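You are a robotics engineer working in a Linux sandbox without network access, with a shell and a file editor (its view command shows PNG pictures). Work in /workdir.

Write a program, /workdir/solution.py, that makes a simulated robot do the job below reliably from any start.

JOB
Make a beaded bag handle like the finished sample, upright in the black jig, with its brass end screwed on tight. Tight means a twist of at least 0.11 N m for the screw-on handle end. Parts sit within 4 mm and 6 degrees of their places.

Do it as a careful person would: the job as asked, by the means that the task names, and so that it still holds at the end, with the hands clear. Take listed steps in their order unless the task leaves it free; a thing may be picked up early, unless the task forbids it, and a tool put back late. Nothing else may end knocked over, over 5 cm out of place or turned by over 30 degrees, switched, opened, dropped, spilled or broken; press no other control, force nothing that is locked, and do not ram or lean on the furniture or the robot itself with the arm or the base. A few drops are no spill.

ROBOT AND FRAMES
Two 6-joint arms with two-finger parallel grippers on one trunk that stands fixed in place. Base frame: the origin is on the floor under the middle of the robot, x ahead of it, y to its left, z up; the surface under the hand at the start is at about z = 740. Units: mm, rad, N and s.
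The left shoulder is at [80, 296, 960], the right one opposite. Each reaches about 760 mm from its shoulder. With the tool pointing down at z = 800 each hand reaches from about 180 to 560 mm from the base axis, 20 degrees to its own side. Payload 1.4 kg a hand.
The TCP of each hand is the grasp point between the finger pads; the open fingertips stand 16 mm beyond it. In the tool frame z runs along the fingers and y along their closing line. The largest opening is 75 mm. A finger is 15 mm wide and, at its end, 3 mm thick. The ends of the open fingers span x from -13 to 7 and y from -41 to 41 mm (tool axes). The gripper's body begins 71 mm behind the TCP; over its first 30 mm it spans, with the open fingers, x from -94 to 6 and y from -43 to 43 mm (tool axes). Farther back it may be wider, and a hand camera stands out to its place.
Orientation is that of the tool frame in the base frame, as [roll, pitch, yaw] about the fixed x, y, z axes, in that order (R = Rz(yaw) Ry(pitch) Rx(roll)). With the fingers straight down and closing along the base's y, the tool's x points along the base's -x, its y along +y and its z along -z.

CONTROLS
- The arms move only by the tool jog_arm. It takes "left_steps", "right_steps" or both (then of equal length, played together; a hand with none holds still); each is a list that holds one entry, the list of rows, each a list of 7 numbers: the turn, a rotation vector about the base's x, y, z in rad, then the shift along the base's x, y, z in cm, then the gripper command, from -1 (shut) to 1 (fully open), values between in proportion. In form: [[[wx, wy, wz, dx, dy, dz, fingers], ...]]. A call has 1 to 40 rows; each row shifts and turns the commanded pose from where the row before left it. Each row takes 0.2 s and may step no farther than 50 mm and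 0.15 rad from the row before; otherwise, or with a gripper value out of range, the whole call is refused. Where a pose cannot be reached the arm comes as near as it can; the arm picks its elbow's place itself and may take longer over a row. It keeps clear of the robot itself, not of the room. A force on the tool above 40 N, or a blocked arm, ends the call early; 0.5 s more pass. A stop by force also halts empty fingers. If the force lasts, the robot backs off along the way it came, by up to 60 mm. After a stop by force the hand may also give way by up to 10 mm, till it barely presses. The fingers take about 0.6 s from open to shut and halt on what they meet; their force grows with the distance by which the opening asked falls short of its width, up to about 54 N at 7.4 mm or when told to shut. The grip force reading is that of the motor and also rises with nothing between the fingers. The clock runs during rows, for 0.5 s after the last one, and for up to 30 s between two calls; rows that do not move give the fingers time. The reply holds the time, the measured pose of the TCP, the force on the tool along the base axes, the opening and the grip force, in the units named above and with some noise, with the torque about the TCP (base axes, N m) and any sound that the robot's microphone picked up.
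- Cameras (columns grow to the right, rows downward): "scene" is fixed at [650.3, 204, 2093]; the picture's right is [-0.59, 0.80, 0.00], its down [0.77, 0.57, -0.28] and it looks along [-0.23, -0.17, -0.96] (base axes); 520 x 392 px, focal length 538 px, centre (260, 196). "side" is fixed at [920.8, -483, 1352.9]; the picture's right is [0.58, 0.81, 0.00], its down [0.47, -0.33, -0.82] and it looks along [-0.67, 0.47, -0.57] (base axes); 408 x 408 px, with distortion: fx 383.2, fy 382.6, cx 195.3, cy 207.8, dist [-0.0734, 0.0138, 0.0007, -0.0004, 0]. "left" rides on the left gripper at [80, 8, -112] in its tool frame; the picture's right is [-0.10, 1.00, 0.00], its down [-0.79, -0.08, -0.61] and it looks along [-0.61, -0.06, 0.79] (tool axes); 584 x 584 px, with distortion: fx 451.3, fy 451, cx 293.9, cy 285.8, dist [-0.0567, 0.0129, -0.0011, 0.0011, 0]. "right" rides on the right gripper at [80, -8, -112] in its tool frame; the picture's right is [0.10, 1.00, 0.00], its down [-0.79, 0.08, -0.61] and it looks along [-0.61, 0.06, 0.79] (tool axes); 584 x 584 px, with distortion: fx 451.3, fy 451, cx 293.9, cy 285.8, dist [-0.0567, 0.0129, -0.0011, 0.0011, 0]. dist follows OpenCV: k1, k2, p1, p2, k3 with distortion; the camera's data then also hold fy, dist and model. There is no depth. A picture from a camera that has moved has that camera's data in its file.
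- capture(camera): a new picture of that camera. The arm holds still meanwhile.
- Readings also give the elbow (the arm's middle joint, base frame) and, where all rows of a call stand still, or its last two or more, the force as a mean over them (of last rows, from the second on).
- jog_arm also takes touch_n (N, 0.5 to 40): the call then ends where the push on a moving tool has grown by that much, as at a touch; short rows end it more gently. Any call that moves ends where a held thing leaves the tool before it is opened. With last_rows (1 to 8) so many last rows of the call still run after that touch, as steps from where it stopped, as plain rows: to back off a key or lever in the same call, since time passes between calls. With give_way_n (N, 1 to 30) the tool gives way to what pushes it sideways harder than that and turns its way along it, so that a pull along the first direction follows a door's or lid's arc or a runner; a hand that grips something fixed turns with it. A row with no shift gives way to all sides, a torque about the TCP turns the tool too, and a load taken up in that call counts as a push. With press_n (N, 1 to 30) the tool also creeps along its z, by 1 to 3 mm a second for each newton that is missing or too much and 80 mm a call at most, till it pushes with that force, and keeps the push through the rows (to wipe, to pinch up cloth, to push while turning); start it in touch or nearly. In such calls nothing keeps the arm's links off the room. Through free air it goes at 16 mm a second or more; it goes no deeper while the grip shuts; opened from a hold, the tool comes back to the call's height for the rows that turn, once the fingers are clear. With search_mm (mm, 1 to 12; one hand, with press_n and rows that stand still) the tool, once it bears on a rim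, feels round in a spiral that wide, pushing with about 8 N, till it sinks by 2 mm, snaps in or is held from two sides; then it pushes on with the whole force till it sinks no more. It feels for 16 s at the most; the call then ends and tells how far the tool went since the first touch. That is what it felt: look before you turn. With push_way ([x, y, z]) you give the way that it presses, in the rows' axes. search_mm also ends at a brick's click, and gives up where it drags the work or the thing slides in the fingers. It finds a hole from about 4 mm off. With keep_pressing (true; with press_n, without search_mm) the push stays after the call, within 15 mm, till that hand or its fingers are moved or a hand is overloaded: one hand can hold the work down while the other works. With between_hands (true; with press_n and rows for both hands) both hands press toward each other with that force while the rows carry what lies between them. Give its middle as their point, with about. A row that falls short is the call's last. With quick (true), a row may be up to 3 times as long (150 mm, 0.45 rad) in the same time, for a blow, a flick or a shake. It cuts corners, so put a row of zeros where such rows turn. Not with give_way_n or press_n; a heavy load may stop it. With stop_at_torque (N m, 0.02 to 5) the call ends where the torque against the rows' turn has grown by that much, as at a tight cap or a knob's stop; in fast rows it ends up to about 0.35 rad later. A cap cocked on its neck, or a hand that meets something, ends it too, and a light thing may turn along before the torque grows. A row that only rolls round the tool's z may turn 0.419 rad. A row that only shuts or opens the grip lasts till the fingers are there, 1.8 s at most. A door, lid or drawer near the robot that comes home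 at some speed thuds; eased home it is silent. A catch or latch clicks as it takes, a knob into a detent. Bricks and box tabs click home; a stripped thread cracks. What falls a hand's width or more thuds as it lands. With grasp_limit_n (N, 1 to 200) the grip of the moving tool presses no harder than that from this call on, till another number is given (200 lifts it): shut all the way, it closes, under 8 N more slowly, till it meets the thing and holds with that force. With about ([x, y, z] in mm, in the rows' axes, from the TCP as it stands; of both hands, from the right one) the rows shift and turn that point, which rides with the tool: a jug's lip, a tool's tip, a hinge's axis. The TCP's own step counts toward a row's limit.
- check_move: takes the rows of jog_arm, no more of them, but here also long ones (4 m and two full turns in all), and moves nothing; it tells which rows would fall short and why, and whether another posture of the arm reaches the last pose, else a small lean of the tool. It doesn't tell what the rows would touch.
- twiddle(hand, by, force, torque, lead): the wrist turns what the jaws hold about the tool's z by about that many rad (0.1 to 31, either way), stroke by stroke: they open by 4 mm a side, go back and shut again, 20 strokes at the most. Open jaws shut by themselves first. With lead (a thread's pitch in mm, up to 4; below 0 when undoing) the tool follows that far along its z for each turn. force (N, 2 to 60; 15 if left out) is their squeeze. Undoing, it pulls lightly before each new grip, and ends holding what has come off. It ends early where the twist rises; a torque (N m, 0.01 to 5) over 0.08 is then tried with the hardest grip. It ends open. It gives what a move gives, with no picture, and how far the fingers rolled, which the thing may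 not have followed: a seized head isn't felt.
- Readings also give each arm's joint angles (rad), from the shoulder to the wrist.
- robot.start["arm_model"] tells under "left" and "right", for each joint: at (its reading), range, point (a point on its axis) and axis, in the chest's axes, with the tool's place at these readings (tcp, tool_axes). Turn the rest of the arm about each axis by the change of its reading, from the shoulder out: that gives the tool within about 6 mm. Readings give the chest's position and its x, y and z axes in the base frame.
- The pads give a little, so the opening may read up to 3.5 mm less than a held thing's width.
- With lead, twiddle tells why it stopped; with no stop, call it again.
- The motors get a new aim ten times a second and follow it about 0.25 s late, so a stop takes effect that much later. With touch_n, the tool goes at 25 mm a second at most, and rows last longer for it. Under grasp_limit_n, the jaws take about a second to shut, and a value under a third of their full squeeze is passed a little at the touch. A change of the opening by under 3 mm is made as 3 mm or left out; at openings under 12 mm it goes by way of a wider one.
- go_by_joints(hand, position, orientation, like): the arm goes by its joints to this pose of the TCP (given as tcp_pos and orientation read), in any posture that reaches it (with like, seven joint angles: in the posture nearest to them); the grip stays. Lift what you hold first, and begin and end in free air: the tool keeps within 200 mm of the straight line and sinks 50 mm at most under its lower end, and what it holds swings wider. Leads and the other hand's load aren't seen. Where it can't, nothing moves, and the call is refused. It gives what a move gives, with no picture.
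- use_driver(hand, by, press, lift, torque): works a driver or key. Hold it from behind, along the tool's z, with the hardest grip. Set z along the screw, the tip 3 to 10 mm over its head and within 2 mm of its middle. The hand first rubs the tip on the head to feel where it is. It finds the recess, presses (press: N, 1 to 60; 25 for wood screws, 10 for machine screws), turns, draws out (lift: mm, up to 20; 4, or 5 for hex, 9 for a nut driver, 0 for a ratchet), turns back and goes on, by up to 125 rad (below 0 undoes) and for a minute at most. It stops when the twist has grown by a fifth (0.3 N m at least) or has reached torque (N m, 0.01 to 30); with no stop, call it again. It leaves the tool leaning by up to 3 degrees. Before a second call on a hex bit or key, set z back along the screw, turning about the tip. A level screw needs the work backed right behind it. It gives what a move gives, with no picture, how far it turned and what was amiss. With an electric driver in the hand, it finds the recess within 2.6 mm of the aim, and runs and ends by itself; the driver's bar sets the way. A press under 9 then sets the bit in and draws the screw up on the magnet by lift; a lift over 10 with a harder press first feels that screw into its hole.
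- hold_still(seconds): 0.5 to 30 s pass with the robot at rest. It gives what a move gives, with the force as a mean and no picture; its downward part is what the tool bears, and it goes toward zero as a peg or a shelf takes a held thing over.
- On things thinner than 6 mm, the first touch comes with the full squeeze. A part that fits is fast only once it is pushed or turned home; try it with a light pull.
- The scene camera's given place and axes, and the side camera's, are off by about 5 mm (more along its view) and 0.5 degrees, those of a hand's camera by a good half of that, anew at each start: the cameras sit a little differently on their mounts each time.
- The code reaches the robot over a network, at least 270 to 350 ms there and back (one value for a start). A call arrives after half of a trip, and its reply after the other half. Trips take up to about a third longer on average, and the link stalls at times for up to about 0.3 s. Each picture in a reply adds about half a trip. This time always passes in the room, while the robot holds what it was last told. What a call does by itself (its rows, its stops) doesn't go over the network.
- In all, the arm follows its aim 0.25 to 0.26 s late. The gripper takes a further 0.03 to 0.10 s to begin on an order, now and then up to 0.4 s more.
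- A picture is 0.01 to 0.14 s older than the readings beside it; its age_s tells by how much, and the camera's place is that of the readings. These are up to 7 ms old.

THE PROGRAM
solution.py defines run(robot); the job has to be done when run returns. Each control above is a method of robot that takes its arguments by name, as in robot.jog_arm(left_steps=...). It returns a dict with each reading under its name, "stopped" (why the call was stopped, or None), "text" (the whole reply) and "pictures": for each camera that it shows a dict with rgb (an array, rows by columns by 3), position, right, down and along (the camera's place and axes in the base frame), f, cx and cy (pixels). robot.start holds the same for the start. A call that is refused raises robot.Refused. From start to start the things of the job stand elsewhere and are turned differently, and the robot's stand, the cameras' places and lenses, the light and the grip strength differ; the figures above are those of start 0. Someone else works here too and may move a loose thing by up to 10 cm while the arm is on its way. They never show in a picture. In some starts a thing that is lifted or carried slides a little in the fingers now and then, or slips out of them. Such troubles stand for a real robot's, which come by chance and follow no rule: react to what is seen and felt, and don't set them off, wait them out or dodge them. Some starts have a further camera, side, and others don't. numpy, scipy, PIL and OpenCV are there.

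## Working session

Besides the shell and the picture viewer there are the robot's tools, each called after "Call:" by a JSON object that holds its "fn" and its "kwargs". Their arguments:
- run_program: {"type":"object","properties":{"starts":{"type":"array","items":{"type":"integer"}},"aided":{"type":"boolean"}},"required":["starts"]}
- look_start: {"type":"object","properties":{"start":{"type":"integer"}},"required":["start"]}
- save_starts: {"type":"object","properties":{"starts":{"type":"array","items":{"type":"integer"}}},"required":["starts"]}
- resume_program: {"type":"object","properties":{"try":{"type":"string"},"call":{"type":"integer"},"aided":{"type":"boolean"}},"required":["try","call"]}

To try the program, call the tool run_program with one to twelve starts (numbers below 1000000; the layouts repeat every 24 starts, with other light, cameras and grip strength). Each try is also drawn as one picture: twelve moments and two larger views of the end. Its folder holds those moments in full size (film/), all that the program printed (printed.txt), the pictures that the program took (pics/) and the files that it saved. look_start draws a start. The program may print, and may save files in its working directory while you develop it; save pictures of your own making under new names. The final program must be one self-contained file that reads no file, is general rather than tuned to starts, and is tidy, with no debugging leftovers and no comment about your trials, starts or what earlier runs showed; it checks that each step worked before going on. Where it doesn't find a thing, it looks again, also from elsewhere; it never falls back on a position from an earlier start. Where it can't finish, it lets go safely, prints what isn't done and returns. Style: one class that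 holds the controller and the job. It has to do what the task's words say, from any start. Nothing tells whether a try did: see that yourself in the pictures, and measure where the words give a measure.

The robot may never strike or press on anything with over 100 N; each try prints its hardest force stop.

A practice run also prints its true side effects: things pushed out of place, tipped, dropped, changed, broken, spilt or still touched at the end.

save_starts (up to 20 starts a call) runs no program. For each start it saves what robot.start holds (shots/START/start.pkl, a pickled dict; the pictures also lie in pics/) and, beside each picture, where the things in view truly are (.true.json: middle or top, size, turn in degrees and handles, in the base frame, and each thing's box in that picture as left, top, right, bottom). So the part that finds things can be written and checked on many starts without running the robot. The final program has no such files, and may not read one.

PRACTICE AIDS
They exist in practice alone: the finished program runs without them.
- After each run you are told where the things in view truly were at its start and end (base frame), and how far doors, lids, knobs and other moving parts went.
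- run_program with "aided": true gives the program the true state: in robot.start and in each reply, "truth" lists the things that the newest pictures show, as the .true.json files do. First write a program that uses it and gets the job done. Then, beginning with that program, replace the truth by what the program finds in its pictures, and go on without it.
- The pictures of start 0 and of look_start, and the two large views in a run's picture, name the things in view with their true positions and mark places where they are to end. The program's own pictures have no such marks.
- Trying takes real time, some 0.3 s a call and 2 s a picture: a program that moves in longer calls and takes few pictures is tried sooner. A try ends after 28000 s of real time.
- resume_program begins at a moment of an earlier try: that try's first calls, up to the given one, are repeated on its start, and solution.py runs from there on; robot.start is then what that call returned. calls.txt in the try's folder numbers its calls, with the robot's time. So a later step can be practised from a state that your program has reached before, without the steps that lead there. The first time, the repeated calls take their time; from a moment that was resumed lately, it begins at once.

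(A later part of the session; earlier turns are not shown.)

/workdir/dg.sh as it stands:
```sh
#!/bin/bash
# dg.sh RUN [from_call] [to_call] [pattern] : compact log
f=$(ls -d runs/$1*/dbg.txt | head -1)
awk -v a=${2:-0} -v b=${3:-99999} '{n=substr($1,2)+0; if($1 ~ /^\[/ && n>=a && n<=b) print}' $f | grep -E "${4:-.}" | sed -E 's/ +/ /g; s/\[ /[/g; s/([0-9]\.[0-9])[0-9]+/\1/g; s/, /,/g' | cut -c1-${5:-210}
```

Call:
{"fn": "run_program", "kwargs": {"starts": [1012,1013,1014,1015,1016,1017,1018,1019,1020,1021,1022,1023]}}

```text
start 1012: the program ran to its end; ended at 1247 s after 621 calls; force stops 0; side effects: none; picture: runs/032_start1012/film.png
truly, at the start (base frame, mm): handle rod middle [490.0, -232.0, 766.0], turned -160.0 degrees; small round bead middle [498.0, 196.0, 759.0], turned -78.0 degrees; drum bead middle [416.0, 291.0, 757.0], turned -78.0 degrees; round bead middle [568.0, 155.0, 760.0], turned -78.0 degrees; barrel bead middle [451.0, 130.0, 760.0], turned -78.0 degrees; large round bead middle [545.0, 263.0, 763.0], turned -78.0 degrees; barrel bead middle [475.0, 304.0, 760.0], turned -78.0 degrees; round bead middle [428.0, 237.0, 760.0], turned -78.0 degrees; drum bead middle [509.0, 142.0, 757.0], turned -78.0 degrees; small round bead middle [533.0, 316.0, 759.0], turned -78.0 degrees; screw-on handle end middle [497.0, -87.0, 759.0], turned -104.0 degrees; rod rest middle [487.0, -225.0, 755.0], turned -70.0 degrees; disc bead middle [439.0, 184.0, 755.0], turned -78.0 degrees; bicone bead middle [486.0, 250.0, 760.0], turned -78.0 degrees; bead board middle [492.0, 223.0, 748.0], turned -78.0 degrees
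truly, at the end (base frame, mm): handle rod middle [550.0, 0.0, 859.0], turned 88.0 degrees; small round bead middle [550.0, 0.0, 793.0], turned -104.0 degrees; drum bead middle [550.0, 0.0, 930.0], turned -104.0 degrees; round bead middle [550.0, 0.0, 827.0], turned -99.0 degrees; barrel bead middle [550.0, 0.0, 847.0], turned -108.0 degrees; large round bead middle [550.0, 0.0, 870.0], turned -111.0 degrees; barrel bead middle [550.0, 0.0, 892.0], turned -114.0 degrees; round bead middle [550.0, 0.0, 912.0], turned -104.0 degrees; drum bead middle [551.0, 0.0, 809.0], turned -107.0 degrees; small round bead middle [550.0, 0.0, 946.0], turned -118.0 degrees; screw-on handle end middle [550.0, 0.0, 975.0], turned -84.0 degrees; bicone bead middle [486.0, 250.0, 760.0], turned -78.0 degrees; disc bead middle [439.0, 183.0, 755.0], turned -78.0 degrees; rod rest middle [486.0, -225.0, 755.0], turned -69.0 degrees; bead board middle [492.0, 223.0, 748.0], turned -78.0 degrees
Done: brown, teal, white, pink, orange, pink, white, teal, brown, and the brass end tight with 0.27 N m.

start 1013: the program ran to its end; ended at 1244 s after 622 calls; force stops 0; side effects: none; picture: runs/032_start1013/film.png
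truly, at the start (base frame, mm): handle rod middle [472.0, -183.0, 766.0], turned -165.0 degrees; small round bead middle [470.0, 173.0, 759.0], turned -73.0 degrees; drum bead middle [381.0, 261.0, 757.0], turned -73.0 degrees; round bead middle [543.0, 137.0, 760.0], turned -73.0 degrees; barrel bead middle [428.0, 103.0, 760.0], turned -73.0 degrees; large round bead middle [512.0, 243.0, 763.0], turned -73.0 degrees; barrel bead middle [439.0, 278.0, 760.0], turned -73.0 degrees; round bead middle [397.0, 208.0, 760.0], turned -73.0 degrees; drum bead middle [486.0, 120.0, 757.0], turned -73.0 degrees; small round bead middle [496.0, 295.0, 759.0], turned -73.0 degrees; screw-on handle end middle [692.0, -172.0, 759.0], turned -85.0 degrees; rod rest middle [470.0, -176.0, 755.0], turned -75.0 degrees; disc bead middle [413.0, 156.0, 755.0], turned -73.0 degrees; bead board middle [462.0, 199.0, 748.0], turned -73.0 degrees; bicone bead middle [454.0, 226.0, 760.0], turned -73.0 degrees
truly, at the end (base frame, mm): handle rod middle [550.0, 0.0, 859.0], turned 88.0 degrees; small round bead middle [550.0, 0.0, 793.0], turned -99.0 degrees; drum bead middle [551.0, 0.0, 930.0], turned -98.0 degrees; round bead middle [550.0, -1.0, 827.0], turned -83.0 degrees; barrel bead middle [551.0, -1.0, 847.0], turned -78.0 degrees; large round bead middle [551.0, 0.0, 870.0], turned -102.0 degrees; barrel bead middle [551.0, 0.0, 892.0], turned -105.0 degrees; round bead middle [551.0, 0.0, 912.0], turned -89.0 degrees; drum bead middle [550.0, -1.0, 809.0], turned -77.0 degrees; small round bead middle [551.0, 0.0, 946.0], turned -103.0 degrees; screw-on handle end middle [550.0, 0.0, 975.0], turned -84.0 degrees; bicone bead middle [454.0, 226.0, 760.0], turned -73.0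 degrees; disc bead middle [412.0, 156.0, 755.0], turned -73.0 degrees; bead board middle [462.0, 199.0, 748.0], turned -73.0 degrees; rod rest middle [469.0, -176.0, 755.0], turned -74.0 degrees
Done: brown, teal, white, pink, orange, pink, white, teal, brown, and the brass end tight with 0.22 N m.

start 1014: the program did not end by itself; ended at 1192 s after 591 calls; force stops 0; side effects: none; picture: runs/032_start1014/film.png
truly, at the start (base frame, mm): handle rod middle [436.0, -269.0, 766.0], turned 170.0 degrees; small round bead middle [429.0, 140.0, 759.0], turned -55.0 degrees; drum bead middle [316.0, 195.0, 757.0], turned -55.0 degrees; round bead middle [510.0, 130.0, 760.0], turned -55.0 degrees; barrel bead middle [412.0, 61.0, 760.0], turned -55.0 degrees; large round bead middle [446.0, 220.0, 763.0], turned -55.0 degrees; barrel bead middle [365.0, 230.0, 760.0], turned -55.0 degrees; round bead middle [348.0, 150.0, 760.0], turned -55.0 degrees; drum bead middle [461.0, 96.0, 757.0], turned -55.0 degrees; small round bead middle [414.0, 265.0, 759.0], turned -55.0 degrees; screw-on handle end middle [545.0, -252.0, 759.0], turned -102.0 degrees; rod rest middle [437.0, -261.0, 755.0], turned -100.0 degrees; disc bead middle [380.0, 106.0, 755.0], turned -55.0 degrees; bead board middle [413.0, 163.0, 748.0], turned -55.0 degrees; bicone bead middle [397.0, 185.0, 760.0], turned -55.0 degrees
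truly, at the end (base frame, mm): handle rod middle [550.0, -1.0, 859.0], turned 88.0 degrees; small round bead middle [550.0, 0.0, 793.0], turned -63.0 degrees; drum bead middle [550.0, 0.0, 930.0], turned -67.0 degrees; round bead middle [550.0, 0.0, 827.0], turned -66.0 degrees; barrel bead middle [550.0, 0.0, 847.0], turned -48.0 degrees; large round bead middle [550.0, 0.0, 870.0], turned -79.0 degrees; barrel bead middle [550.0, 0.0, 892.0], turned -78.0 degrees; round bead middle [550.0, 0.0, 912.0], turned -56.0 degrees; drum bead middle [551.0, 0.0, 809.0], turned -58.0 degrees; small round bead middle [550.0, 0.0, 946.0], turned -78.0 degrees; screw-on handle end middle [550.0, -1.0, 975.0], turned 78.0 degrees; bicone bead middle [397.0, 185.0, 760.0], turned -55.0 degrees; disc bead middle [380.0, 106.0, 755.0], turned -55.0 degrees; bead board middle [413.0, 163.0, 748.0], turned -55.0 degrees; sample handle middle [810.0, -130.0, 874.0], turned -90.0 degrees; rod rest middle [438.0, -262.0, 755.0], turned -101.0 degrees

start 1015: the program ran to its end; ended at 1268 s after 657 calls; force stops 0; side effects: none; picture: runs/032_start1015/film.png
truly, at the start (base frame, mm): handle rod middle [519.0, -248.0, 766.0], turned 168.0 degrees; small round bead middle [434.0, 189.0, 759.0], turned -87.0 degrees; drum bead middle [368.0, 296.0, 757.0], turned -87.0 degrees; round bead middle [496.0, 137.0, 760.0], turned -87.0 degrees; barrel bead middle [377.0, 131.0, 760.0], turned -87.0 degrees; large round bead middle [491.0, 247.0, 763.0], turned -87.0 degrees; barrel bead middle [428.0, 299.0, 760.0], turned -87.0 degrees; round bead middle [371.0, 241.0, 760.0], turned -87.0 degrees; drum bead middle [436.0, 134.0, 757.0], turned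 -87.0 degrees; small round bead middle [488.0, 302.0, 759.0], turned -87.0 degrees; screw-on handle end middle [685.0, -175.0, 759.0], turned -77.0 degrees; disc bead middle [374.0, 186.0, 755.0], turned -87.0 degrees; bicone bead middle [431.0, 244.0, 760.0], turned -87.0 degrees; bead board middle [432.0, 217.0, 748.0], turned -87.0 degrees; rod rest middle [521.0, -241.0, 755.0], turned -102.0 degrees
truly, at the end (base frame, mm): handle rod middle [550.0, -1.0, 859.0], turned 89.0 degrees; small round bead middle [550.0, -1.0, 946.0], turned -104.0 degrees; drum bead middle [550.0, -1.0, 930.0], turned -124.0 degrees; round bead middle [550.0, -1.0, 827.0], turned -99.0 degrees; barrel bead middle [550.0, -1.0, 847.0], turned -101.0 degrees; large round bead middle [550.0, -1.0, 870.0], turned -108.0 degrees; barrel bead middle [550.0, -1.0, 892.0], turned -119.0 degrees; round bead middle [550.0, -1.0, 912.0], turned -110.0 degrees; drum bead middle [550.0, -1.0, 809.0], turned -98.0 degrees; small round bead middle [550.0, -1.0, 793.0], turned -123.0 degrees; screw-on handle end middle [550.0, -1.0, 975.0], turned -134.0 degrees; bicone bead middle [431.0, 244.0, 760.0], turned -87.0 degrees; disc bead middle [374.0, 186.0, 755.0], turned -87.0 degrees; bead board middle [432.0, 217.0, 748.0], turned -87.0 degrees; rod rest middle [519.0, -241.0, 755.0], turned -102.0 degrees
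SETBACK the brown bead 2 went past its place
Done: brown, teal, white, pink, orange, pink, white, teal, brown, and the brass end tight with 0.26 N m.

start 1016: the program ran to its end; ended at 1225 s after 611 calls; force stops 0; side effects: none; picture: runs/032_start1016/film.png
truly, at the start (base frame, mm): handle rod middle [430.0, -295.0, 766.0], turned -164.0 degrees; small round bead middle [535.0, 198.0, 759.0], turned -90.0 degrees; drum bead middle [475.0, 307.0, 757.0], turned -90.0 degrees; round bead middle [596.0, 143.0, 760.0], turned -90.0 degrees; barrel bead middle [476.0, 142.0, 760.0], turned -90.0 degrees; large round bead middle [595.0, 253.0, 763.0], turned -90.0 degrees; barrel bead middle [535.0, 308.0, 760.0], turned -90.0 degrees; round bead middle [475.0, 252.0, 760.0], turned -90.0 degrees; drum bead middle [536.0, 143.0, 757.0], turned -90.0 degrees; small round bead middle [595.0, 308.0, 759.0], turned -90.0 degrees; screw-on handle end middle [695.0, -169.0, 759.0], turned -113.0 degrees; rod rest middle [427.0, -289.0, 755.0], turned -74.0 degrees; disc bead middle [475.0, 197.0, 755.0], turned -90.0 degrees; bicone bead middle [535.0, 253.0, 760.0], turned -90.0 degrees; bead board middle [535.0, 225.0, 748.0], turned -90.0 degrees
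truly, at the end (base frame, mm): handle rod middle [550.0, -1.0, 859.0], turned 88.0 degrees; small round bead middle [550.0, -1.0, 793.0], turned -110.0 degrees; drum bead middle [549.0, 0.0, 930.0], turned -125.0 degrees; round bead middle [550.0, -1.0, 827.0], turned -102.0 degrees; barrel bead middle [549.0, 0.0, 847.0], turned -103.0 degrees; large round bead middle [549.0, 0.0, 870.0], turned -123.0 degrees; barrel bead middle [549.0, 0.0, 892.0], turned -122.0 degrees; round bead middle [549.0, 0.0, 912.0], turned -108.0 degrees; drum bead middle [550.0, 0.0, 809.0], turned -105.0 degrees; small round bead middle [550.0, 0.0, 946.0], turned -123.0 degrees; screw-on handle end middle [550.0, -1.0, 975.0], turned -85.0 degrees; rod rest middle [426.0, -289.0, 755.0], turned -74.0 degrees; disc bead middle [475.0, 198.0, 755.0], turned -90.0 degrees; bicone bead middle [535.0, 253.0, 760.0], turned -90.0 degrees; bead board middle [535.0, 225.0, 748.0], turned -90.0 degrees
Done: brown, teal, white, pink, orange, pink, white, teal, brown, and the brass end tight with 0.22 N m.

start 1017: the program ran to its end; ended at 1267 s after 601 calls; force stops 0; side effects: none; picture: runs/032_start1017/film.png
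truly, at the start (base frame, mm): handle rod middle [380.0, -250.0, 766.0], turned -159.0 degrees; small round bead middle [515.0, 281.0, 759.0], turned -59.0 degrees; drum bead middle [407.0, 344.0, 757.0], turned -59.0 degrees; round bead middle [595.0, 265.0, 760.0], turned -59.0 degrees; barrel bead middle [492.0, 203.0, 760.0], turned -59.0 degrees; large round bead middle [538.0, 359.0, 763.0], turned -59.0 degrees; barrel bead middle [459.0, 375.0, 760.0], turned -59.0 degrees; round bead middle [435.0, 297.0, 760.0], turned -59.0 degrees; drum bead middle [543.0, 234.0, 757.0], turned -59.0 degrees; small round bead middle [510.0, 406.0, 759.0], turned -59.0 degrees; screw-on handle end middle [509.0, -168.0, 759.0], turned -82.0 degrees; rod rest middle [377.0, -244.0, 755.0], turned -69.0 degrees; bicone bead middle [487.0, 328.0, 760.0], turned -59.0 degrees; bead board middle [501.0, 305.0, 748.0], turned -59.0 degrees; disc bead middle [464.0, 250.0, 755.0], turned -59.0 degrees
truly, at the end (base frame, mm): handle rod middle [550.0, 0.0, 859.0], turned 89.0 degrees; small round bead middle [550.0, 0.0, 946.0], turned -105.0 degrees; drum bead middle [550.0, 0.0, 930.0], turned -105.0 degrees; round bead middle [550.0, -1.0, 912.0], turned -97.0 degrees; barrel bead middle [550.0, 0.0, 847.0], turned -69.0 degrees; large round bead middle [550.0, 0.0, 870.0], turned -106.0 degrees; barrel bead middle [550.0, 0.0, 892.0], turned -102.0 degrees; round bead middle [550.0, -1.0, 827.0], turned -91.0 degrees; drum bead middle [550.0, 0.0, 809.0], turned -77.0 degrees; small round bead middle [550.0, 0.0, 793.0], turned -103.0 degrees; screw-on handle end middle [550.0, 0.0, 975.0], turned -132.0 degrees; rod rest middle [377.0, -244.0, 755.0], turned -69.0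 degrees; disc bead middle [463.0, 250.0, 755.0], turned -59.0 degrees; bicone bead middle [487.0, 328.0, 760.0], turned -59.0 degrees; bead board middle [501.0, 305.0, 748.0], turned -59.0 degrees
Done: brown, teal, white, pink, orange, pink, white, teal, brown, and the brass end tight with 0.24 N m.

start 1018: the program ran to its end; ended at 1240 s after 630 calls; force stops 0; side effects: none; picture: runs/032_start1018/film.png
truly, at the start (base frame, mm): handle rod middle [424.0, -207.0, 766.0], turned -158.0 degrees; small round bead middle [411.0, 115.0, 759.0], turned -107.0 degrees; drum bead middle [386.0, 238.0, 757.0], turned -107.0 degrees; round bead middle [452.0, 45.0, 760.0], turned -107.0 degrees; barrel bead middle [338.0, 80.0, 760.0], turned -107.0 degrees; large round bead middle [485.0, 150.0, 763.0], turned -107.0 degrees; barrel bead middle [444.0, 220.0, 760.0], turned -107.0 degrees; round bead middle [370.0, 185.0, 760.0], turned -107.0 degrees; drum bead middle [395.0, 62.0, 757.0], turned -107.0 degrees; small round bead middle [501.0, 202.0, 759.0], turned -107.0 degrees; screw-on handle end middle [592.0, -193.0, 759.0], turned -94.0 degrees; rod rest middle [421.0, -200.0, 755.0], turned -68.0 degrees; disc bead middle [354.0, 133.0, 755.0], turned -107.0 degrees; bicone bead middle [427.0, 168.0, 760.0], turned -107.0 degrees; bead board middle [419.0, 141.0, 748.0], turned -107.0 degrees
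truly, at the end (base frame, mm): handle rod middle [550.0, 0.0, 859.0], turned 88.0 degrees; small round bead middle [550.0, -1.0, 946.0], turned -105.0 degrees; drum bead middle [550.0, -1.0, 930.0], turned -132.0 degrees; round bead middle [550.0, -1.0, 827.0], turned -114.0 degrees; barrel bead middle [550.0, 0.0, 892.0], turned -104.0 degrees; large round bead middle [550.0, 0.0, 870.0], turned -124.0 degrees; barrel bead middle [549.0, 0.0, 847.0], turned -122.0 degrees; round bead middle [550.0, -1.0, 912.0], turned -123.0 degrees; drum bead middle [550.0, -1.0, 809.0], turned -105.0 degrees; small round bead middle [550.0, -1.0, 793.0], turned -150.0 degrees; screw-on handle end middle [550.0, 0.0, 975.0], turned -136.0 degrees; rod rest middle [421.0, -200.0, 755.0], turned -68.0 degrees; bicone bead middle [427.0, 168.0, 760.0], turned -107.0 degrees; disc bead middle [354.0, 133.0, 755.0], turned -107.0 degrees; bead board middle [419.0, 141.0, 748.0], turned -107.0 degrees
Done: brown, teal, white, pink, orange, pink, white, teal, brown, and the brass end tight with 0.23 N m.

start 1019: the program ran to its end; ended at 1246 s after 621 calls; force stops 0; side effects: none; picture: runs/032_start1019/film.png
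truly, at the start (base frame, mm): handle rod middle [427.0, -277.0, 766.0], turned 149.0 degrees; small round bead middle [517.0, 256.0, 759.0], turned -112.0 degrees; drum bead middle [503.0, 380.0, 757.0], turned -112.0 degrees; round bead middle [553.0, 182.0, 760.0], turned -112.0 degrees; barrel bead middle [441.0, 227.0, 760.0], turned -112.0 degrees; large round bead middle [594.0, 284.0, 763.0], turned -112.0 degrees; barrel bead middle [558.0, 358.0, 760.0], turned -112.0 degrees; round bead middle [482.0, 329.0, 760.0], turned -112.0 degrees; drum bead middle [497.0, 204.0, 757.0], turned -112.0 degrees; small round bead middle [614.0, 335.0, 759.0], turned -112.0 degrees; screw-on handle end middle [654.0, -227.0, 759.0], turned -125.0 degrees; rod rest middle [430.0, -271.0, 755.0], turned -121.0 degrees; disc bead middle [462.0, 278.0, 755.0], turned -112.0 degrees; bicone bead middle [538.0, 307.0, 760.0], turned -112.0 degrees
truly, at the end (base frame, mm): handle rod middle [550.0, 0.0, 859.0], turned 88.0 degrees; small round bead middle [550.0, 0.0, 793.0], turned -150.0 degrees; drum bead middle [550.0, 0.0, 930.0], turned -149.0 degrees; round bead middle [550.0, 0.0, 827.0], turned -129.0 degrees; barrel bead middle [550.0, 0.0, 847.0], turned -149.0 degrees; large round bead middle [550.0, 0.0, 870.0], turned -145.0 degrees; barrel bead middle [550.0, 0.0, 892.0], turned -152.0 degrees; round bead middle [551.0, 0.0, 912.0], turned -145.0 degrees; drum bead middle [550.0, 0.0, 809.0], turned -150.0 degrees; small round bead middle [551.0, 0.0, 946.0], turned -147.0 degrees; screw-on handle end middle [550.0, 0.0, 975.0], turned -81.0 degrees; rod rest middle [432.0, -272.0, 755.0], turned -121.0 degrees; disc bead middle [462.0, 278.0, 755.0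], turned -112.0 degrees; bicone bead middle [538.0, 307.0, 760.0], turned -112.0 degrees; bead board middle [528.0, 281.0, 748.0], turned -112.0 degrees
Done: brown, teal, white, pink, orange, pink, white, teal, brown, and the brass end tight with 0.22 N m.

start 1020: the program ran to its end; ended at 1301 s after 640 calls; force stops 0; side effects: none; picture: runs/032_start1020/film.png
truly, at the start (base frame, mm): handle rod middle [407.0, -266.0, 766.0], turned 167.0 degrees; small round bead middle [558.0, 281.0, 759.0], turned -91.0 degrees; drum bead middle [501.0, 392.0, 757.0], turned -91.0 degrees; round bead middle [617.0, 224.0, 760.0], turned -91.0 degrees; barrel bead middle [497.0, 227.0, 760.0], turned -91.0 degrees; large round bead middle [619.0, 334.0, 763.0], turned -91.0 degrees; barrel bead middle [561.0, 391.0, 760.0], turned -91.0 degrees; round bead middle [499.0, 337.0, 760.0], turned -91.0 degrees; drum bead middle [557.0, 226.0, 757.0], turned -91.0 degrees; small round bead middle [621.0, 389.0, 759.0], turned -91.0 degrees; screw-on handle end middle [513.0, -121.0, 759.0], turned -65.0 degrees; disc bead middle [498.0, 282.0, 755.0], turned -91.0 degrees; bicone bead middle [559.0, 336.0, 760.0], turned -91.0 degrees; bead board middle [559.0, 308.0, 748.0], turned -91.0 degrees; rod rest middle [409.0, -259.0, 755.0], turned -103.0 degrees
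truly, at the end (base frame, mm): handle rod middle [550.0, -1.0, 859.0], turned 88.0 degrees; small round bead middle [550.0, -1.0, 793.0], turned -126.0 degrees; drum bead middle [550.0, -1.0, 930.0], turned -140.0 degrees; round bead middle [550.0, -1.0, 912.0], turned -116.0 degrees; barrel bead middle [550.0, 0.0, 847.0], turned -104.0 degrees; large round bead middle [550.0, -1.0, 870.0], turned -126.0 degrees; barrel bead middle [550.0, -1.0, 892.0], turned -137.0 degrees; round bead middle [549.0, 0.0, 827.0], turned -127.0 degrees; drum bead middle [549.0, 0.0, 809.0], turned -113.0 degrees; small round bead middle [550.0, -1.0, 946.0], turned -139.0 degrees; screw-on handle end middle [550.0, -1.0, 975.0], turned -134.0 degrees; rod rest middle [409.0, -259.0, 755.0], turned -103.0 degrees; disc bead middle [498.0, 282.0, 755.0], turned -91.0 degrees; bicone bead middle [559.0, 336.0, 760.0], turned -91.0 degrees; bead board middle [559.0, 308.0, 748.0], turned -91.0 degrees
Done: brown, teal, white, pink, orange, pink, white, teal, brown, and the brass end tight with 0.26 N m.

start 1021: the program ran to its end; ended at 1200 s after 598 calls; force stops 0; side effects: none; picture: runs/032_start1021/film.png
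truly, at the start (base frame, mm): handle rod middle [479.0, -195.0, 766.0], turned -163.0 degrees; small round bead middle [484.0, 220.0, 759.0], turned -81.0 degrees; drum bead middle [407.0, 319.0, 757.0], turned -81.0 degrees; round bead middle [552.0, 176.0, 760.0], turned -81.0 degrees; barrel bead middle [434.0, 156.0, 760.0], turned -81.0 degrees; large round bead middle [534.0, 284.0, 763.0], turned -81.0 degrees; barrel bead middle [466.0, 328.0, 760.0], turned -81.0 degrees; round bead middle [416.0, 264.0, 760.0], turned -81.0 degrees; drum bead middle [493.0, 166.0, 757.0], turned -81.0 degrees; small round bead middle [525.0, 338.0, 759.0], turned -81.0 degrees; screw-on handle end middle [647.0, -94.0, 759.0], turned -65.0 degrees; rod rest middle [476.0, -188.0, 755.0], turned -73.0 degrees; disc bead middle [425.0, 210.0, 755.0], turned -81.0 degrees; bicone bead middle [475.0, 274.0, 760.0], turned -81.0 degrees; bead board middle [480.0, 247.0, 748.0], turned -81.0 degrees
truly, at the end (base frame, mm): handle rod middle [550.0, 0.0, 859.0], turned 88.0 degrees; small round bead middle [549.0, 0.0, 793.0], turned -106.0 degrees; drum bead middle [549.0, 0.0, 930.0], turned -118.0 degrees; round bead middle [550.0, 0.0, 827.0], turned -102.0 degrees; barrel bead middle [549.0, 0.0, 847.0], turned -105.0 degrees; large round bead middle [549.0, 0.0, 870.0], turned -118.0 degrees; barrel bead middle [549.0, 0.0, 892.0], turned -115.0 degrees; round bead middle [549.0, 0.0, 912.0], turned -104.0 degrees; drum bead middle [550.0, 0.0, 809.0], turned -97.0 degrees; small round bead middle [549.0, 0.0, 946.0], turned -104.0 degrees; screw-on handle end middle [550.0, 0.0, 975.0], turned -82.0 degrees; disc bead middle [425.0, 210.0, 755.0], turned -81.0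 degrees; bicone bead middle [475.0, 274.0, 760.0], turned -81.0 degrees; bead board middle [480.0, 247.0, 748.0], turned -81.0 degrees; rod rest middle [476.0, -188.0, 755.0], turned -73.0 degrees
Done: brown, teal, white, pink, orange, pink, white, teal, brown, and the brass end tight with 0.21 N m.

start 1022: the program ran to its end; ended at 1181 s after 597 calls; force stops 0; side effects: none; picture: runs/032_start1022/film.png
truly, at the start (base frame, mm): handle rod middle [369.0, -194.0, 766.0], turned -153.0 degrees; small round bead middle [541.0, 210.0, 759.0], turned -81.0 degrees; drum bead middle [464.0, 309.0, 757.0], turned -81.0 degrees; round bead middle [609.0, 165.0, 760.0], turned -81.0 degrees; barrel bead middle [490.0, 146.0, 760.0], turned -81.0 degrees; large round bead middle [591.0, 274.0, 763.0], turned -81.0 degrees; barrel bead middle [523.0, 318.0, 760.0], turned -81.0 degrees; round bead middle [473.0, 254.0, 760.0], turned -81.0 degrees; drum bead middle [549.0, 155.0, 757.0], turned -81.0 degrees; small round bead middle [582.0, 328.0, 759.0], turned -81.0 degrees; screw-on handle end middle [553.0, -167.0, 759.0], turned -75.0 degrees; rod rest middle [365.0, -188.0, 755.0], turned -63.0 degrees; disc bead middle [481.0, 200.0, 755.0], turned -81.0 degrees; bicone bead middle [532.0, 264.0, 760.0], turned -81.0 degrees
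truly, at the end (base frame, mm): handle rod middle [550.0, 0.0, 859.0], turned 88.0 degrees; small round bead middle [550.0, 0.0, 793.0], turned -103.0 degrees; drum bead middle [550.0, 0.0, 930.0], turned -111.0 degrees; round bead middle [550.0, -1.0, 827.0], turned -100.0 degrees; barrel bead middle [550.0, 0.0, 847.0], turned -99.0 degrees; large round bead middle [550.0, 0.0, 870.0], turned -114.0 degrees; barrel bead middle [550.0, 0.0, 892.0], turned -111.0 degrees; round bead middle [550.0, 0.0, 912.0], turned -102.0 degrees; drum bead middle [549.0, 0.0, 809.0], turned -92.0 degrees; small round bead middle [550.0, 0.0, 946.0], turned -111.0 degrees; screw-on handle end middle [550.0, 0.0, 975.0], turned -82.0 degrees; rod rest middle [365.0, -188.0, 755.0], turned -63.0 degrees; disc bead middle [481.0, 200.0, 755.0], turned -81.0 degrees; bicone bead middle [532.0, 264.0, 760.0], turned -81.0 degrees; bead board middle [536.0, 237.0, 748.0], turned -81.0 degrees
Done: brown, teal, white, pink, orange, pink, white, teal, brown, and the brass end tight with 0.29 N m.

start 1023: the program ran to its end; ended at 1239 s after 608 calls; force stops 0; side effects: none; picture: runs/032_start1023/film.png
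truly, at the start (base frame, mm): handle rod middle [467.0, -249.0, 766.0], turned 160.0 degrees; small round bead middle [442.0, 208.0, 759.0], turned -112.0 degrees; drum bead middle [427.0, 332.0, 757.0], turned -112.0 degrees; round bead middle [478.0, 134.0, 760.0], turned -112.0 degrees; barrel bead middle [366.0, 179.0, 760.0], turned -112.0 degrees; large round bead middle [518.0, 237.0, 763.0], turned -112.0 degrees; barrel bead middle [483.0, 310.0, 760.0], turned -112.0 degrees; round bead middle [407.0, 281.0, 760.0], turned -112.0 degrees; drum bead middle [422.0, 157.0, 757.0], turned -112.0 degrees; small round bead middle [538.0, 288.0, 759.0], turned -112.0 degrees; screw-on handle end middle [660.0, -171.0, 759.0], turned -80.0 degrees; rod rest middle [469.0, -242.0, 755.0], turned -110.0 degrees; disc bead middle [386.0, 230.0, 755.0], turned -112.0 degrees; bicone bead middle [462.0, 259.0, 760.0], turned -112.0 degrees; bead board middle [452.0, 233.0, 748.0], turned -112.0 degrees
truly, at the end (base frame, mm): handle rod middle [550.0, -1.0, 859.0], turned 88.0 degrees; small round bead middle [549.0, -1.0, 946.0], turned -151.0 degrees; drum bead middle [549.0, -1.0, 930.0], turned -150.0 degrees; round bead middle [550.0, 0.0, 827.0], turned -128.0 degrees; barrel bead middle [549.0, -1.0, 892.0], turned -128.0 degrees; large round bead middle [549.0, -1.0, 870.0], turned -139.0 degrees; barrel bead middle [550.0, -1.0, 847.0], turned -148.0 degrees; round bead middle [549.0, -1.0, 912.0], turned -150.0 degrees; drum bead middle [550.0, 0.0, 809.0], turned -124.0 degrees; small round bead middle [550.0, -1.0, 793.0], turned -149.0 degrees; screw-on handle end middle [550.0, -1.0, 975.0], turned -119.0 degrees; disc bead middle [386.0, 230.0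, 755.0], turned -112.0 degrees; bicone bead middle [462.0, 259.0, 760.0], turned -112.0 degrees; bead board middle [452.0, 233.0, 748.0], turned -112.0 degrees; rod rest middle [471.0, -243.0, 755.0], turned -110.0 degrees
Done: brown, teal, white, pink, orange, pink, white, teal, brown, and the brass end tight with 0.21 N m.
```

```bash
cd /workdir; ls -la runs/032_start1014 | head -20; cat runs/032_start1014/printed.txt | tail -5; tail -4 runs/032_start1014/calls.txt | cut -c1-200; tail -8 runs/032_start1014/dbg.txt | cut -c1-220; free -m; dmesg 2>/dev/null | tail -5
```

```text
total 2704
drwxr-xr-x   5 agent agent    4096 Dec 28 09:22 .
drwxr-xr-x 106 agent agent    4096 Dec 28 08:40 ..
-rw-r--r--   1 agent agent   11745 Jan  1  1970 calls.txt
-rw-r--r--   1 agent agent  597408 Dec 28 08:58 ck_beads.pkl
-rw-r--r--   1 agent agent  436870 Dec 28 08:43 ck_rod.pkl
drwxr-xr-x   2 agent agent   32768 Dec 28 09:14 dbg
-rw-r--r--   1 agent agent  137320 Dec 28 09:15 dbg.txt
drwxr-xr-x   2 agent agent    4096 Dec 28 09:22 film
-rw-r--r--   1 agent agent 1417227 Jan  1  1970 film.png
drwxr-xr-x   2 agent agent   20480 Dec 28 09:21 pics
-rw-r--r--   1 agent agent       0 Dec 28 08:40 printed.txt
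-rw-r--r--   1 agent agent   81640 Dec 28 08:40 solution.py
588 1185.2 s jog_arm
589 1186.9 s jog_arm
590 1191.0 s jog_arm
591 1191.4 s capture
[583] jog right n=3 [0. 0. 0.] -> [545.32  -4.29 987.27] pitch 32.4 head -13.3 F [-1.2, -1.8, 0.1] T [0.04, -0.01, -0.01] w 43.6 0.1  
[584] jog right n=16 [  7.05 -10.57   2.21] -> [550.09 -15.14 989.88] pitch 31.5 head 76.8 F [-1.3, 0.2, -0.2] T [0.03, 0.0, -0.04] w 43.6 0.1  
[585]   track right end 0.81 (0.75 n=190) px [0.46 1.55] pos [552.79  -7.47 955.67] d [-0.02  0.45  0.14] z [0.04 0.03] yaw -103.1
[586]   track left end 0.84 (0.82 n=102) px [ 0.12 -0.27] pos [552.83  -7.37 955.54] d [ 0.03  0.1  -0.13] z [ 0.01 -0.11] yaw -102.5
[587] jog right n=3 [0. 0. 0.] -> [551.08 -15.11 987.67] pitch 31.6 head 76.9 F [-2.2, 0.0, 0.1] T [0.09, -0.02, 0.0] w 23.1 37.3 {'grasp_limit_n': 40} 
[588] jog right n=20 [-7.2   9.08 -1.21] -> [544.46  -5.61 988.35] pitch 31.9 head -12.9 F [1.8, 2.1, 0.1] T [-0.03, -0.04, 0.09] w 23.1 36.5 {'stop_at_torque': 0.2} 
[589] jog right n=3 [0. 0. 0.] -> [544.3   -5.5  988.16] pitch 32.0 head -13.0 F [-0.7, -1.2, 0.4] T [-0.02, 0.01, 0.02] w 44.1 0.0  
[590] jog right n=16 [ 7.28 -8.75  1.94] -> [550.84 -13.08 990.23] pitch 31.7 head 77.2 F [0.0, 0.3, 0.3] T [0.0, 0.0, -0.01] w 44.1 0.0  
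               total        used        free      shared  buff/cache   available
Mem:            3984         388        2871          13         981        3595
Swap:              0           0           0
```

View /workdir/runs/032_start1014/film.png

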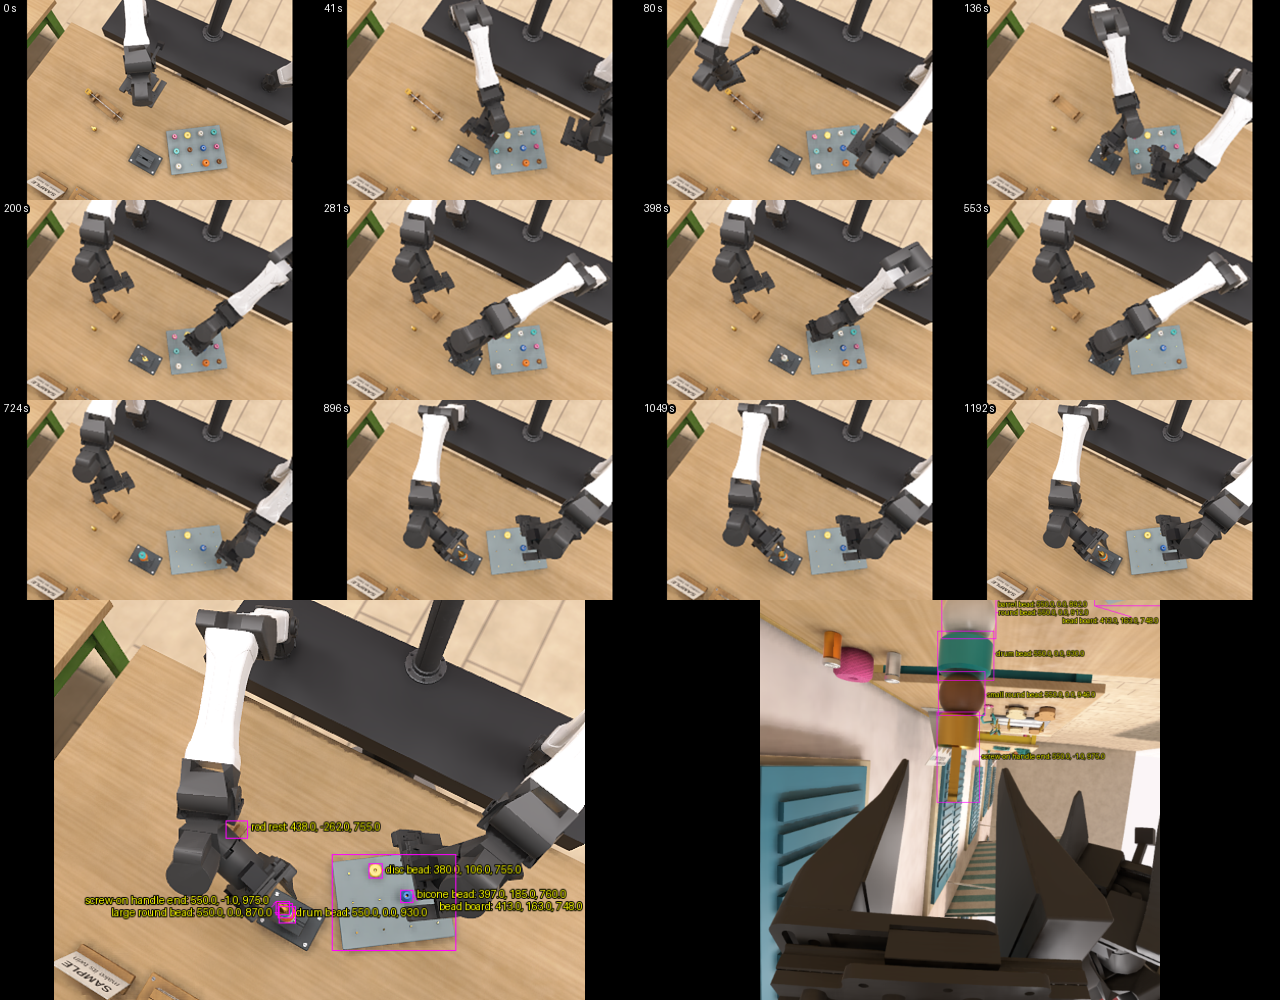

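```bash
cd /workdir && python3 - <<'EOF'
import re,glob,numpy as np
for f in sorted(glob.glob('runs/032_start*/dbg.txt')):
    big=[]; last={}
    for l in open(f):
        m=re.match(r'\[(\d+)\] GAUGE (.*?) est.*tilt (\d+).*in tool \[(.*)\]',l)
        if m:
            v=np.array(m[4].split(),float)
            if m[2] not in last:
                if np.abs(v).max()>2.5 or int(m[3])>8: big.append(f'{m[1]}:{m[2][:6]}:first{v.round(1)}t{m[3]}')
            elif np.abs(v-last[m[2]]).max()>1.5: big.append(f'{m[1]}:{m[2][:6]}:d{(v-last[m[2]]).round(1)}')
            last[m[2]]=v
    T=open(f).read()
    print(f[5:18],'scans',T.count('SCAN'),'gauges',T.count('GAUGE'),re.findall(r'GRIP (end.*?) cost',T),' '.join(big))
EOF
./dg.sh 032_start1015 0 9999 'SETBACK' 100
```

```text
032_start1012 scans 29 gauges 58 ['end right pitch 46 lean 0'] 102:brown :first[ 3.   0.  -1.9]t3 240:orange:first[ 2.7  0.1 -1.4]t2 354:teal b:first[0.5 0.  4. ]t1 389:brown :first[ 3.2  0.  -2. ]t5
032_start1013 scans 29 gauges 61 ['end right pitch 46 lean 0'] 
032_start1014 scans 25 gauges 59 ['end right pitch 46 lean 0'] 51:rod:first[ 1.1  0.  -2.6]t1 101:brown :first[ 3.3  0.1 -2.6]t4 206:pink b:first[ 2.5  0.1 -0.3]t1 238:orange:first[ 3.2  0.1 -2.3]t4
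032_start1015 scans 29 gauges 67 ['end right pitch 46 lean 0'] 
032_start1016 scans 29 gauges 55 ['end right pitch 46 lean 0'] 97:brown :first[ 1.9  0.1 -3.2]t4 135:teal b:first[ 4.9  0.1 -1.2]t1 418:end:first[-4.5 -0.  -3.2]t1
032_start1017 scans 26 gauges 55 ['end right pitch 46 lean 0'] 99:brown :first[ 3.8  0.  -3.2]t3 134:teal b:first[ 4.4 -0.  -1.6]t1
032_start1018 scans 25 gauges 62 ['end right pitch 46 lean 0'] 91:brown :first[ 4.3  0.1 -3.1]t5 346:teal b:first[3.1 0.  0.1]t0
032_start1019 scans 25 gauges 62 ['end right pitch 43 lean 0'] 135:teal b:first[ 3.1 -0.  -2.4]t0
032_start1020 scans 25 gauges 66 ['end right pitch 46 lean 0'] 150:teal b:first[ 4.   0.  -0.3]t1
032_start1021 scans 26 gauges 56 ['end right pitch 46 lean 0'] 90:brown :first[ 2.3  0.  -2.8]t4 367:brown :first[ 4.7 -0.  -3. ]t4
032_start1022 scans 25 gauges 55 ['end right pitch 46 lean 0'] 
032_start1023 scans 26 gauges 50 ['end right pitch 46 lean 0'] 98:brown :first[ 1.7  0.  -2.9]t4
[402] SETBACK the brown bead 2 went past its place
```

```bash
cd /workdir && for r in 1012 1015 1017 1018 1020 1023; do echo == $r; ./dg.sh 032_start$r 0 9999 'stop_at_torque' 250 | sed -E 's/^(\[[0-9]+\]).*n=([0-9]+).*head ([-0-9.]+).*T \[([^]]*)\].*\}(.*)/\3/' | tr '\n' ' '; echo; n=$(./dg.sh 032_start$r 0 9999 'stop_at_torque' | head -1 | sed -E 's/^\[([0-9]+).*/\1/'); ./dg.sh 032_start$r $((n-4)) $((n+5)) 'jog|GAUGE|track right end' 170; done | cut -c1-190
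```

```text
== 1012
10.9 -13.0 -12.8 -13.2 -12.8 -13.1 -13.0 -12.7 -13.2 -13.3 -13.1 -12.8 -12.9 -13.1 -13.2 -12.7 -12.9 -12.7 -13.3 -13.0 -12.8 -12.6 -12.3 -12.9 -12.9 23.9 11.7 
[435] GAUGE end est [0.1 0.4 28.0] tilt 0 in tool [0.3 -0.0 2.5]
[436] jog right n=8 [0.1 0.0 -15.5] -> [551.5 -7.7 997.6] pitch 46.4 head 48.2 F [1.5,0.7,0.8] T [-0.0,0.1,-0.0] w 22.9 35.9 {'touch_n': 14} 
[437] track right end 0.8 (0.8 n=152) px [0.0 0.1] pos [556.7 -2.1 960.0] d [0.0 0.0 0.0] z [-0.2 0. ] yaw 48.1
[438] GAUGE end est [0.1 0.6 14.3] tilt 0 in tool [0.4 -0.0 2.4]
[439] jog right n=11 [-0.8 7.1 -7.4] -> [550.4 -5.1 997.3] pitch 46.4 head 10.9 F [-6.0,-4.3,-3.2] T [0.0,0.0,0.0] w 22.9 35.5 {'stop_at_torque': 0.2} 
[440] jog right n=3 [0. 0. 0.] -> [551.5 -4.3 997.7] pitch 45.9 head 10.6 F [0.3,-0.3,0.7] T [0.0,0.0,0.0] w 44.0 0.0 
[441] jog right n=6 [-2.5 -2.0 4.1] -> [551.3 -6.1 994.9] pitch 31.9 head 10.7 F [1.0,1.0,1.0] T [-0.0,0.0,0.0] w 44.0 0.1 
[442] track right end 1.0 (0.9 n=188) px [0.6 -1.3] pos [556.8 -4.1 959.7] d [-1.0 -0.1 0.0] z [-0.1 0.3] yaw 11.3
[444] jog right n=2 [-2.2 0.7 -1.5 ] -> [548.3 -5.9 993.2 ] pitch 31.9 head 10.8 F [2.4,1.5,0.5] T [-0.0,-0.0,0.0] w 44.0 0.1 {'touch_n': 12} 
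== 1015
10.8 -13.3 -13.7 -12.9 -13.3 -13.0 -13.5 -13.1 -13.3 -13.3 -13.2 -13.1 -13.2 -13.2 -13.2 -12.9 -13.2 -13.6 -13.4 -13.0 -13.2 -12.9 -12.7 -13.4 -13.4 -12.5 64.1 51.4 
[467] GAUGE end est [-0.0 1.0 24.1] tilt 1 in tool [0.2 -0.0 -0.5 ]
[468] jog right n=7 [-0.3 -0.1 -5.0] -> [553.5 -7.0 997.0] pitch 47.4 head 47.4 F [7.4,3.6,2.4] T [-0.0,0.0,0.0] w 22.9 35.7 {'touch_n': 14} 
[469] track right end 0.9 (0.9 n=152) px [-0.0 0.3] pos [557.8 -3.0 961.4] d [0.3 0.4 -0.1] z [-0.4 0.5] yaw 47.7
[470] GAUGE end est [-1.2 1.7 14.8] tilt 1 in tool [0.3 -0.0 -0.4]
[471] jog right n=11 [-1.4 4.3 -9.7] -> [552.3 -3.7 995.7] pitch 47.4 head 10.8 F [-2.0,-1.7,-0.7] T [0.0,-0.0,0.0] w 22.9 35.5 {'stop_at_torque': 0.2} 
[472] jog right n=3 [0. 0. 0.] -> [552.8 -3.5 996.7] pitch 47.3 head 10.6 F [-1.8,-1.6,-0.9] T [0.0,0.0,0.0] w 43.9 0.0 
[473] jog right n=6 [-2.5 -1.5 4.8] -> [551.1 -4.4 994.0] pitch 31.8 head 11.2 F [-2.0,-2.7,-1.8] T [0.0,0.0,0.0] w 43.9 0.0 
[474] track right end 1.0 (0.9 n=193) px [-3.3 -0.9 ] pos [557.4 -4.0 960.2] d [-0.3 -0.7 0.0] z [-0.1 0.2] yaw 10.6
[476] jog right n=3 [0. 0. 0.] -> [551.0 -4.0 994.4] pitch 31.7 head 11.3 F [1.6,1.0,0.1] T [0.0,-0.0,0.0] w 22.9 35.7 {'grasp_limit_n': 40} 
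== 1017
11.7 -12.3 -13.0 -13.1 -13.0 -12.8 -12.5 -12.9 -12.8 -13.0 -12.6 -12.6 -12.6 -12.7 -12.4 -12.9 -12.9 -13.2 -12.9 -12.9 -12.5 -13.1 -12.7 -12.9 -12.9 -12.6 56.8 
[418] GAUGE end est [-0.3 -0.2 28.8] tilt 1 in tool [-0.5 -0.1 -0.2]
[419] jog right n=9 [0.2 0.1 -17.2] -> [538.0 -11.9 995. ] pitch 46.1 head 46.9 F [1.5,0.3,1.1] T [-0.0,0.0,0.0] w 23.1 35.0 {'touch_n': 14} 
[420] track right end 0.9 (0.9 n=150) px [0.0 0.1 ] pos [543.0 -6.6 960.0] d [0.1 0.2 -0.0] z [-0.5 -0.6] yaw 46.9
[421] GAUGE end est [-1.3 -0.1 14.4] tilt 1 in tool [-0.5 -0.1 -0.3]
[422] jog right n=11 [-2.4 4.2 -9.4] -> [536.4 -7.1 994.4] pitch 46.2 head 11.7 F [-6.1,-5.3,-2.1] T [0.0,0.0,0.0] w 23.1 35.1 {'stop_at_torque': 0.2} 
[423] jog right n=3 [0. 0. 0.] -> [537.0 -7.0 995.3] pitch 46.0 head 11.3 F [-0.5,-0.3,0.1] T [0.0,0.0,0.0] w 44.1 0.0 
[424] jog right n=6 [-3.2 -1.8 7.4] -> [536.2 -6.6 994.5] pitch 31.6 head 11.6 F [2.9,1.4,-1.2] T [0.0,-0.0,0.0] w 44.1 0.0 
[425] track right end 0.9 (0.9 n=188) px [-2.0 4.3] pos [542.8 -6.4 960.1] d [-0.2 -0.4 0.6] z [-0.7 0.2 ] yaw 10.9
[427] jog right n=3 [0. 0. 0.] -> [535.7 -7.1 993.3 ] pitch 31.6 head 11.4 F [0.8,0.8,0.6] T [-0.0,0.0,-0.0] w 23.0 35.1 {'grasp_limit_n': 40} 
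== 1018
11.2 -12.6 -12.8 -13.1 -12.9 -12.8 -12.9 -12.8 -13.0 -13.0 -13.6 -12.6 -12.9 -12.7 -12.8 -13.0 -12.8 -12.8 -12.9 -12.7 -12.8 -12.5 -12.9 -12.8 -12.6 -12.2 48.9 
[438] GAUGE end est [-0.0 0.7 26.7] tilt 1 in tool [-1.8 0. -0.5]
[439] jog right n=8 [0.2 0.1 -15.2 ] -> [541.5 -13.3 994.0] pitch 45.9 head 47.6 F [6.0,3.8,2.3] T [-0.1,0.1,-0.0] w 23.1 37.6 {'touch_n': 14} 
[440] track right end 0.9 (0.9 n=150) px [-0.2 0.4 ] pos [546.9 -7.4 960.1] d [0.3 0.3 -0.0] z [-0.5 -0.8] yaw 47.8
[441] GAUGE end est [-1.2 -1.2 14.6] tilt 1 in tool [-1.6 -0.0 -0.7]
[442] jog right n=11 [-2.2 5.5 -8.0] -> [539.8 -9.3 993.3] pitch 45.8 head 11.2 F [0.0,-1.2,1.1] T [-0.0,0.0,0.0] w 23.1 37.6 {'stop_at_torque': 0.2} 
[443] jog right n=3 [0. 0. 0.] -> [539.8 -9.4 991.6] pitch 45.8 head 11.0 F [-1.9,-1.0,-0.1] T [-0.0,0.0,0.0] w 44.1 0.0 
[444] jog right n=6 [-0.1 -0.1 9.3] -> [540.5 -7.7 994.6] pitch 31.8 head 11.3 F [-0.5,-0.9,-0.9] T [0.0,0.0,0.0] w 44.1 0.1 
[445] track right end 1.0 (0.9 n=194) px [2.8 1.2] pos [547.4 -7.1 959.6] d [0.1 0.6 0.0] z [-1.3 0.1] yaw 11.1
[447] jog right n=3 [0. 0. 0.] -> [540.1 -8.1 994.6] pitch 31.8 head 11.2 F [-0.5,0.2,0.0] T [0.0,-0.0,0.0] w 22.9 35.1 {'grasp_limit_n': 40} 
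== 1020
11.5 -12.0 -12.2 -12.4 -12.4 -12.4 -12.7 -12.6 -12.5 -12.5 -12.7 -12.1 -11.9 -12.5 -12.2 -12.4 -12.5 -12.4 -12.6 -12.8 -12.5 -12.3 -12.4 -12.1 -12.5 -12.0 61.2 47.6 
[454] GAUGE end est [-0.0 -0.2 24.3 ] tilt 1 in tool [-0.8 0.0 -0.8]
[455] jog right n=7 [0.2 0.1 -12.7] -> [540.7 -6.8 994.4] pitch 46.3 head 48.1 F [0.6,0.7,1.5] T [-0.0,0.1,-0.0] w 23.1 37.1 {'touch_n': 14} 
[456] track right end 0.9 (0.9 n=149) px [0.0 0.1 ] pos [545.2 -1.6 960.1] d [0.1 0.1 -0.0] z [-0.3 -0.7] yaw 48.7
[457] GAUGE end est [-1.4 -0.2 14.7] tilt 1 in tool [-0.9 0.0 -0.7]
[458] jog right n=11 [-2.6 6.1 -7.8] -> [538.9 -3.8 994.0] pitch 46.0 head 11.5 F [-2.5,-1.2,-1.2] T [0.0,0.0,0.0] w 23.1 37.2 {'stop_at_torque': 0.2} 
[459] jog right n=3 [0. 0. 0.] -> [539.7 -3.2 993.2] pitch 46.1 head 11.3 F [-1.4,-1.4,-0.6] T [-0.0,0.0,0.0] w 44.1 0.1 
[460] jog right n=6 [-3.1 -1.8 9.5] -> [539.5 -4.1 994.3] pitch 31.9 head 11.8 F [1.3,1.0,0.1] T [0.0,-0.0,0.0] w 44.1 0.1 
[461] track right end 0.9 (0.9 n=188) px [1.5 2.3 ] pos [545.8 -2.0 960.0] d [0.1 0.3 0.2] z [-0.8 0.3 ] yaw 12.2
[463] jog right n=3 [0. 0. 0.] -> [539.2 -3.8 994.3] pitch 31.6 head 11.8 F [1.0,0.7,1.1] T [-0.0,0.0,0.0] w 23.1 33.1 {'grasp_limit_n': 40} 
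== 1023
11.6 -12.7 -11.9 -12.8 -16.1 -12.6 -12.3 -12.7 -12.4 -12.6 -12.6 -12.5 -12.3 -12.4 -12.4 -12.7 -12.1 -12.7 -12.5 -12.4 -12.7 -12.2 -12.5 -12.2 -12.5 -12.3 -11.9 63.0 
[405] GAUGE end est [-0.1 -0.3 27.6] tilt 0 in tool [-0.6 -0.0 -0.2]
[406] jog right n=8 [-0.4 -0.2 -8.3] -> [544.2 -5.9 994.5] pitch 44.7 head 47.5 F [1.0,0.8,0.1] T [0.0,0.0,-0.0] w 23.0 37.3 {'touch_n': 14} 
[407] track right end 0.7 (0.7 n=149) px [0.1 0.2] pos [548.8 -1.0 960.0] d [-0.2 -0.1 0.1] z [-0.2 -0.0] yaw 48.0
[408] GAUGE end est [-1.2 0.4 14.2] tilt 0 in tool [-0.7 -0.0 -0.4]
[409] jog right n=11 [-2.9 5.5 -6.3] -> [542.3 -0.6 994.7] pitch 44.7 head 11.6 F [-0.6,-2.7,0.0] T [0.0,0.0,0.0] w 23.0 36.3 {'stop_at_torque': 0.2} 
[410] jog right n=3 [0. 0. 0.] -> [543.5 -0.4 994.0] pitch 44.4 head 11.2 F [1.0,0.3,0.7] T [-0.0,-0.0,0.0] w 44.0 0.1 
[411] jog right n=6 [-3.8 -2.1 8.2] -> [541.3 -1.7 996.2] pitch 31.8 head 12.1 F [1.5,1.1,0.9] T [0.0,0.0,0.0] w 44.0 0.0 
[412] track right end 0.8 (0.8 n=183) px [-5.2 2.5] pos [551.2 -0.1 960.2] d [2.4 -0.4 0. ] z [0.9 0.0] yaw 13.0
[414] jog right n=2 [4.1 -0.8 -7.3] -> [540.4 -0.3 994.6] pitch 31.7 head 12.6 F [-1.2,-1.1,0.7] T [-0.0,0.0,-0.0] w 44.0 0.1 {'touch_n': 12} 
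```

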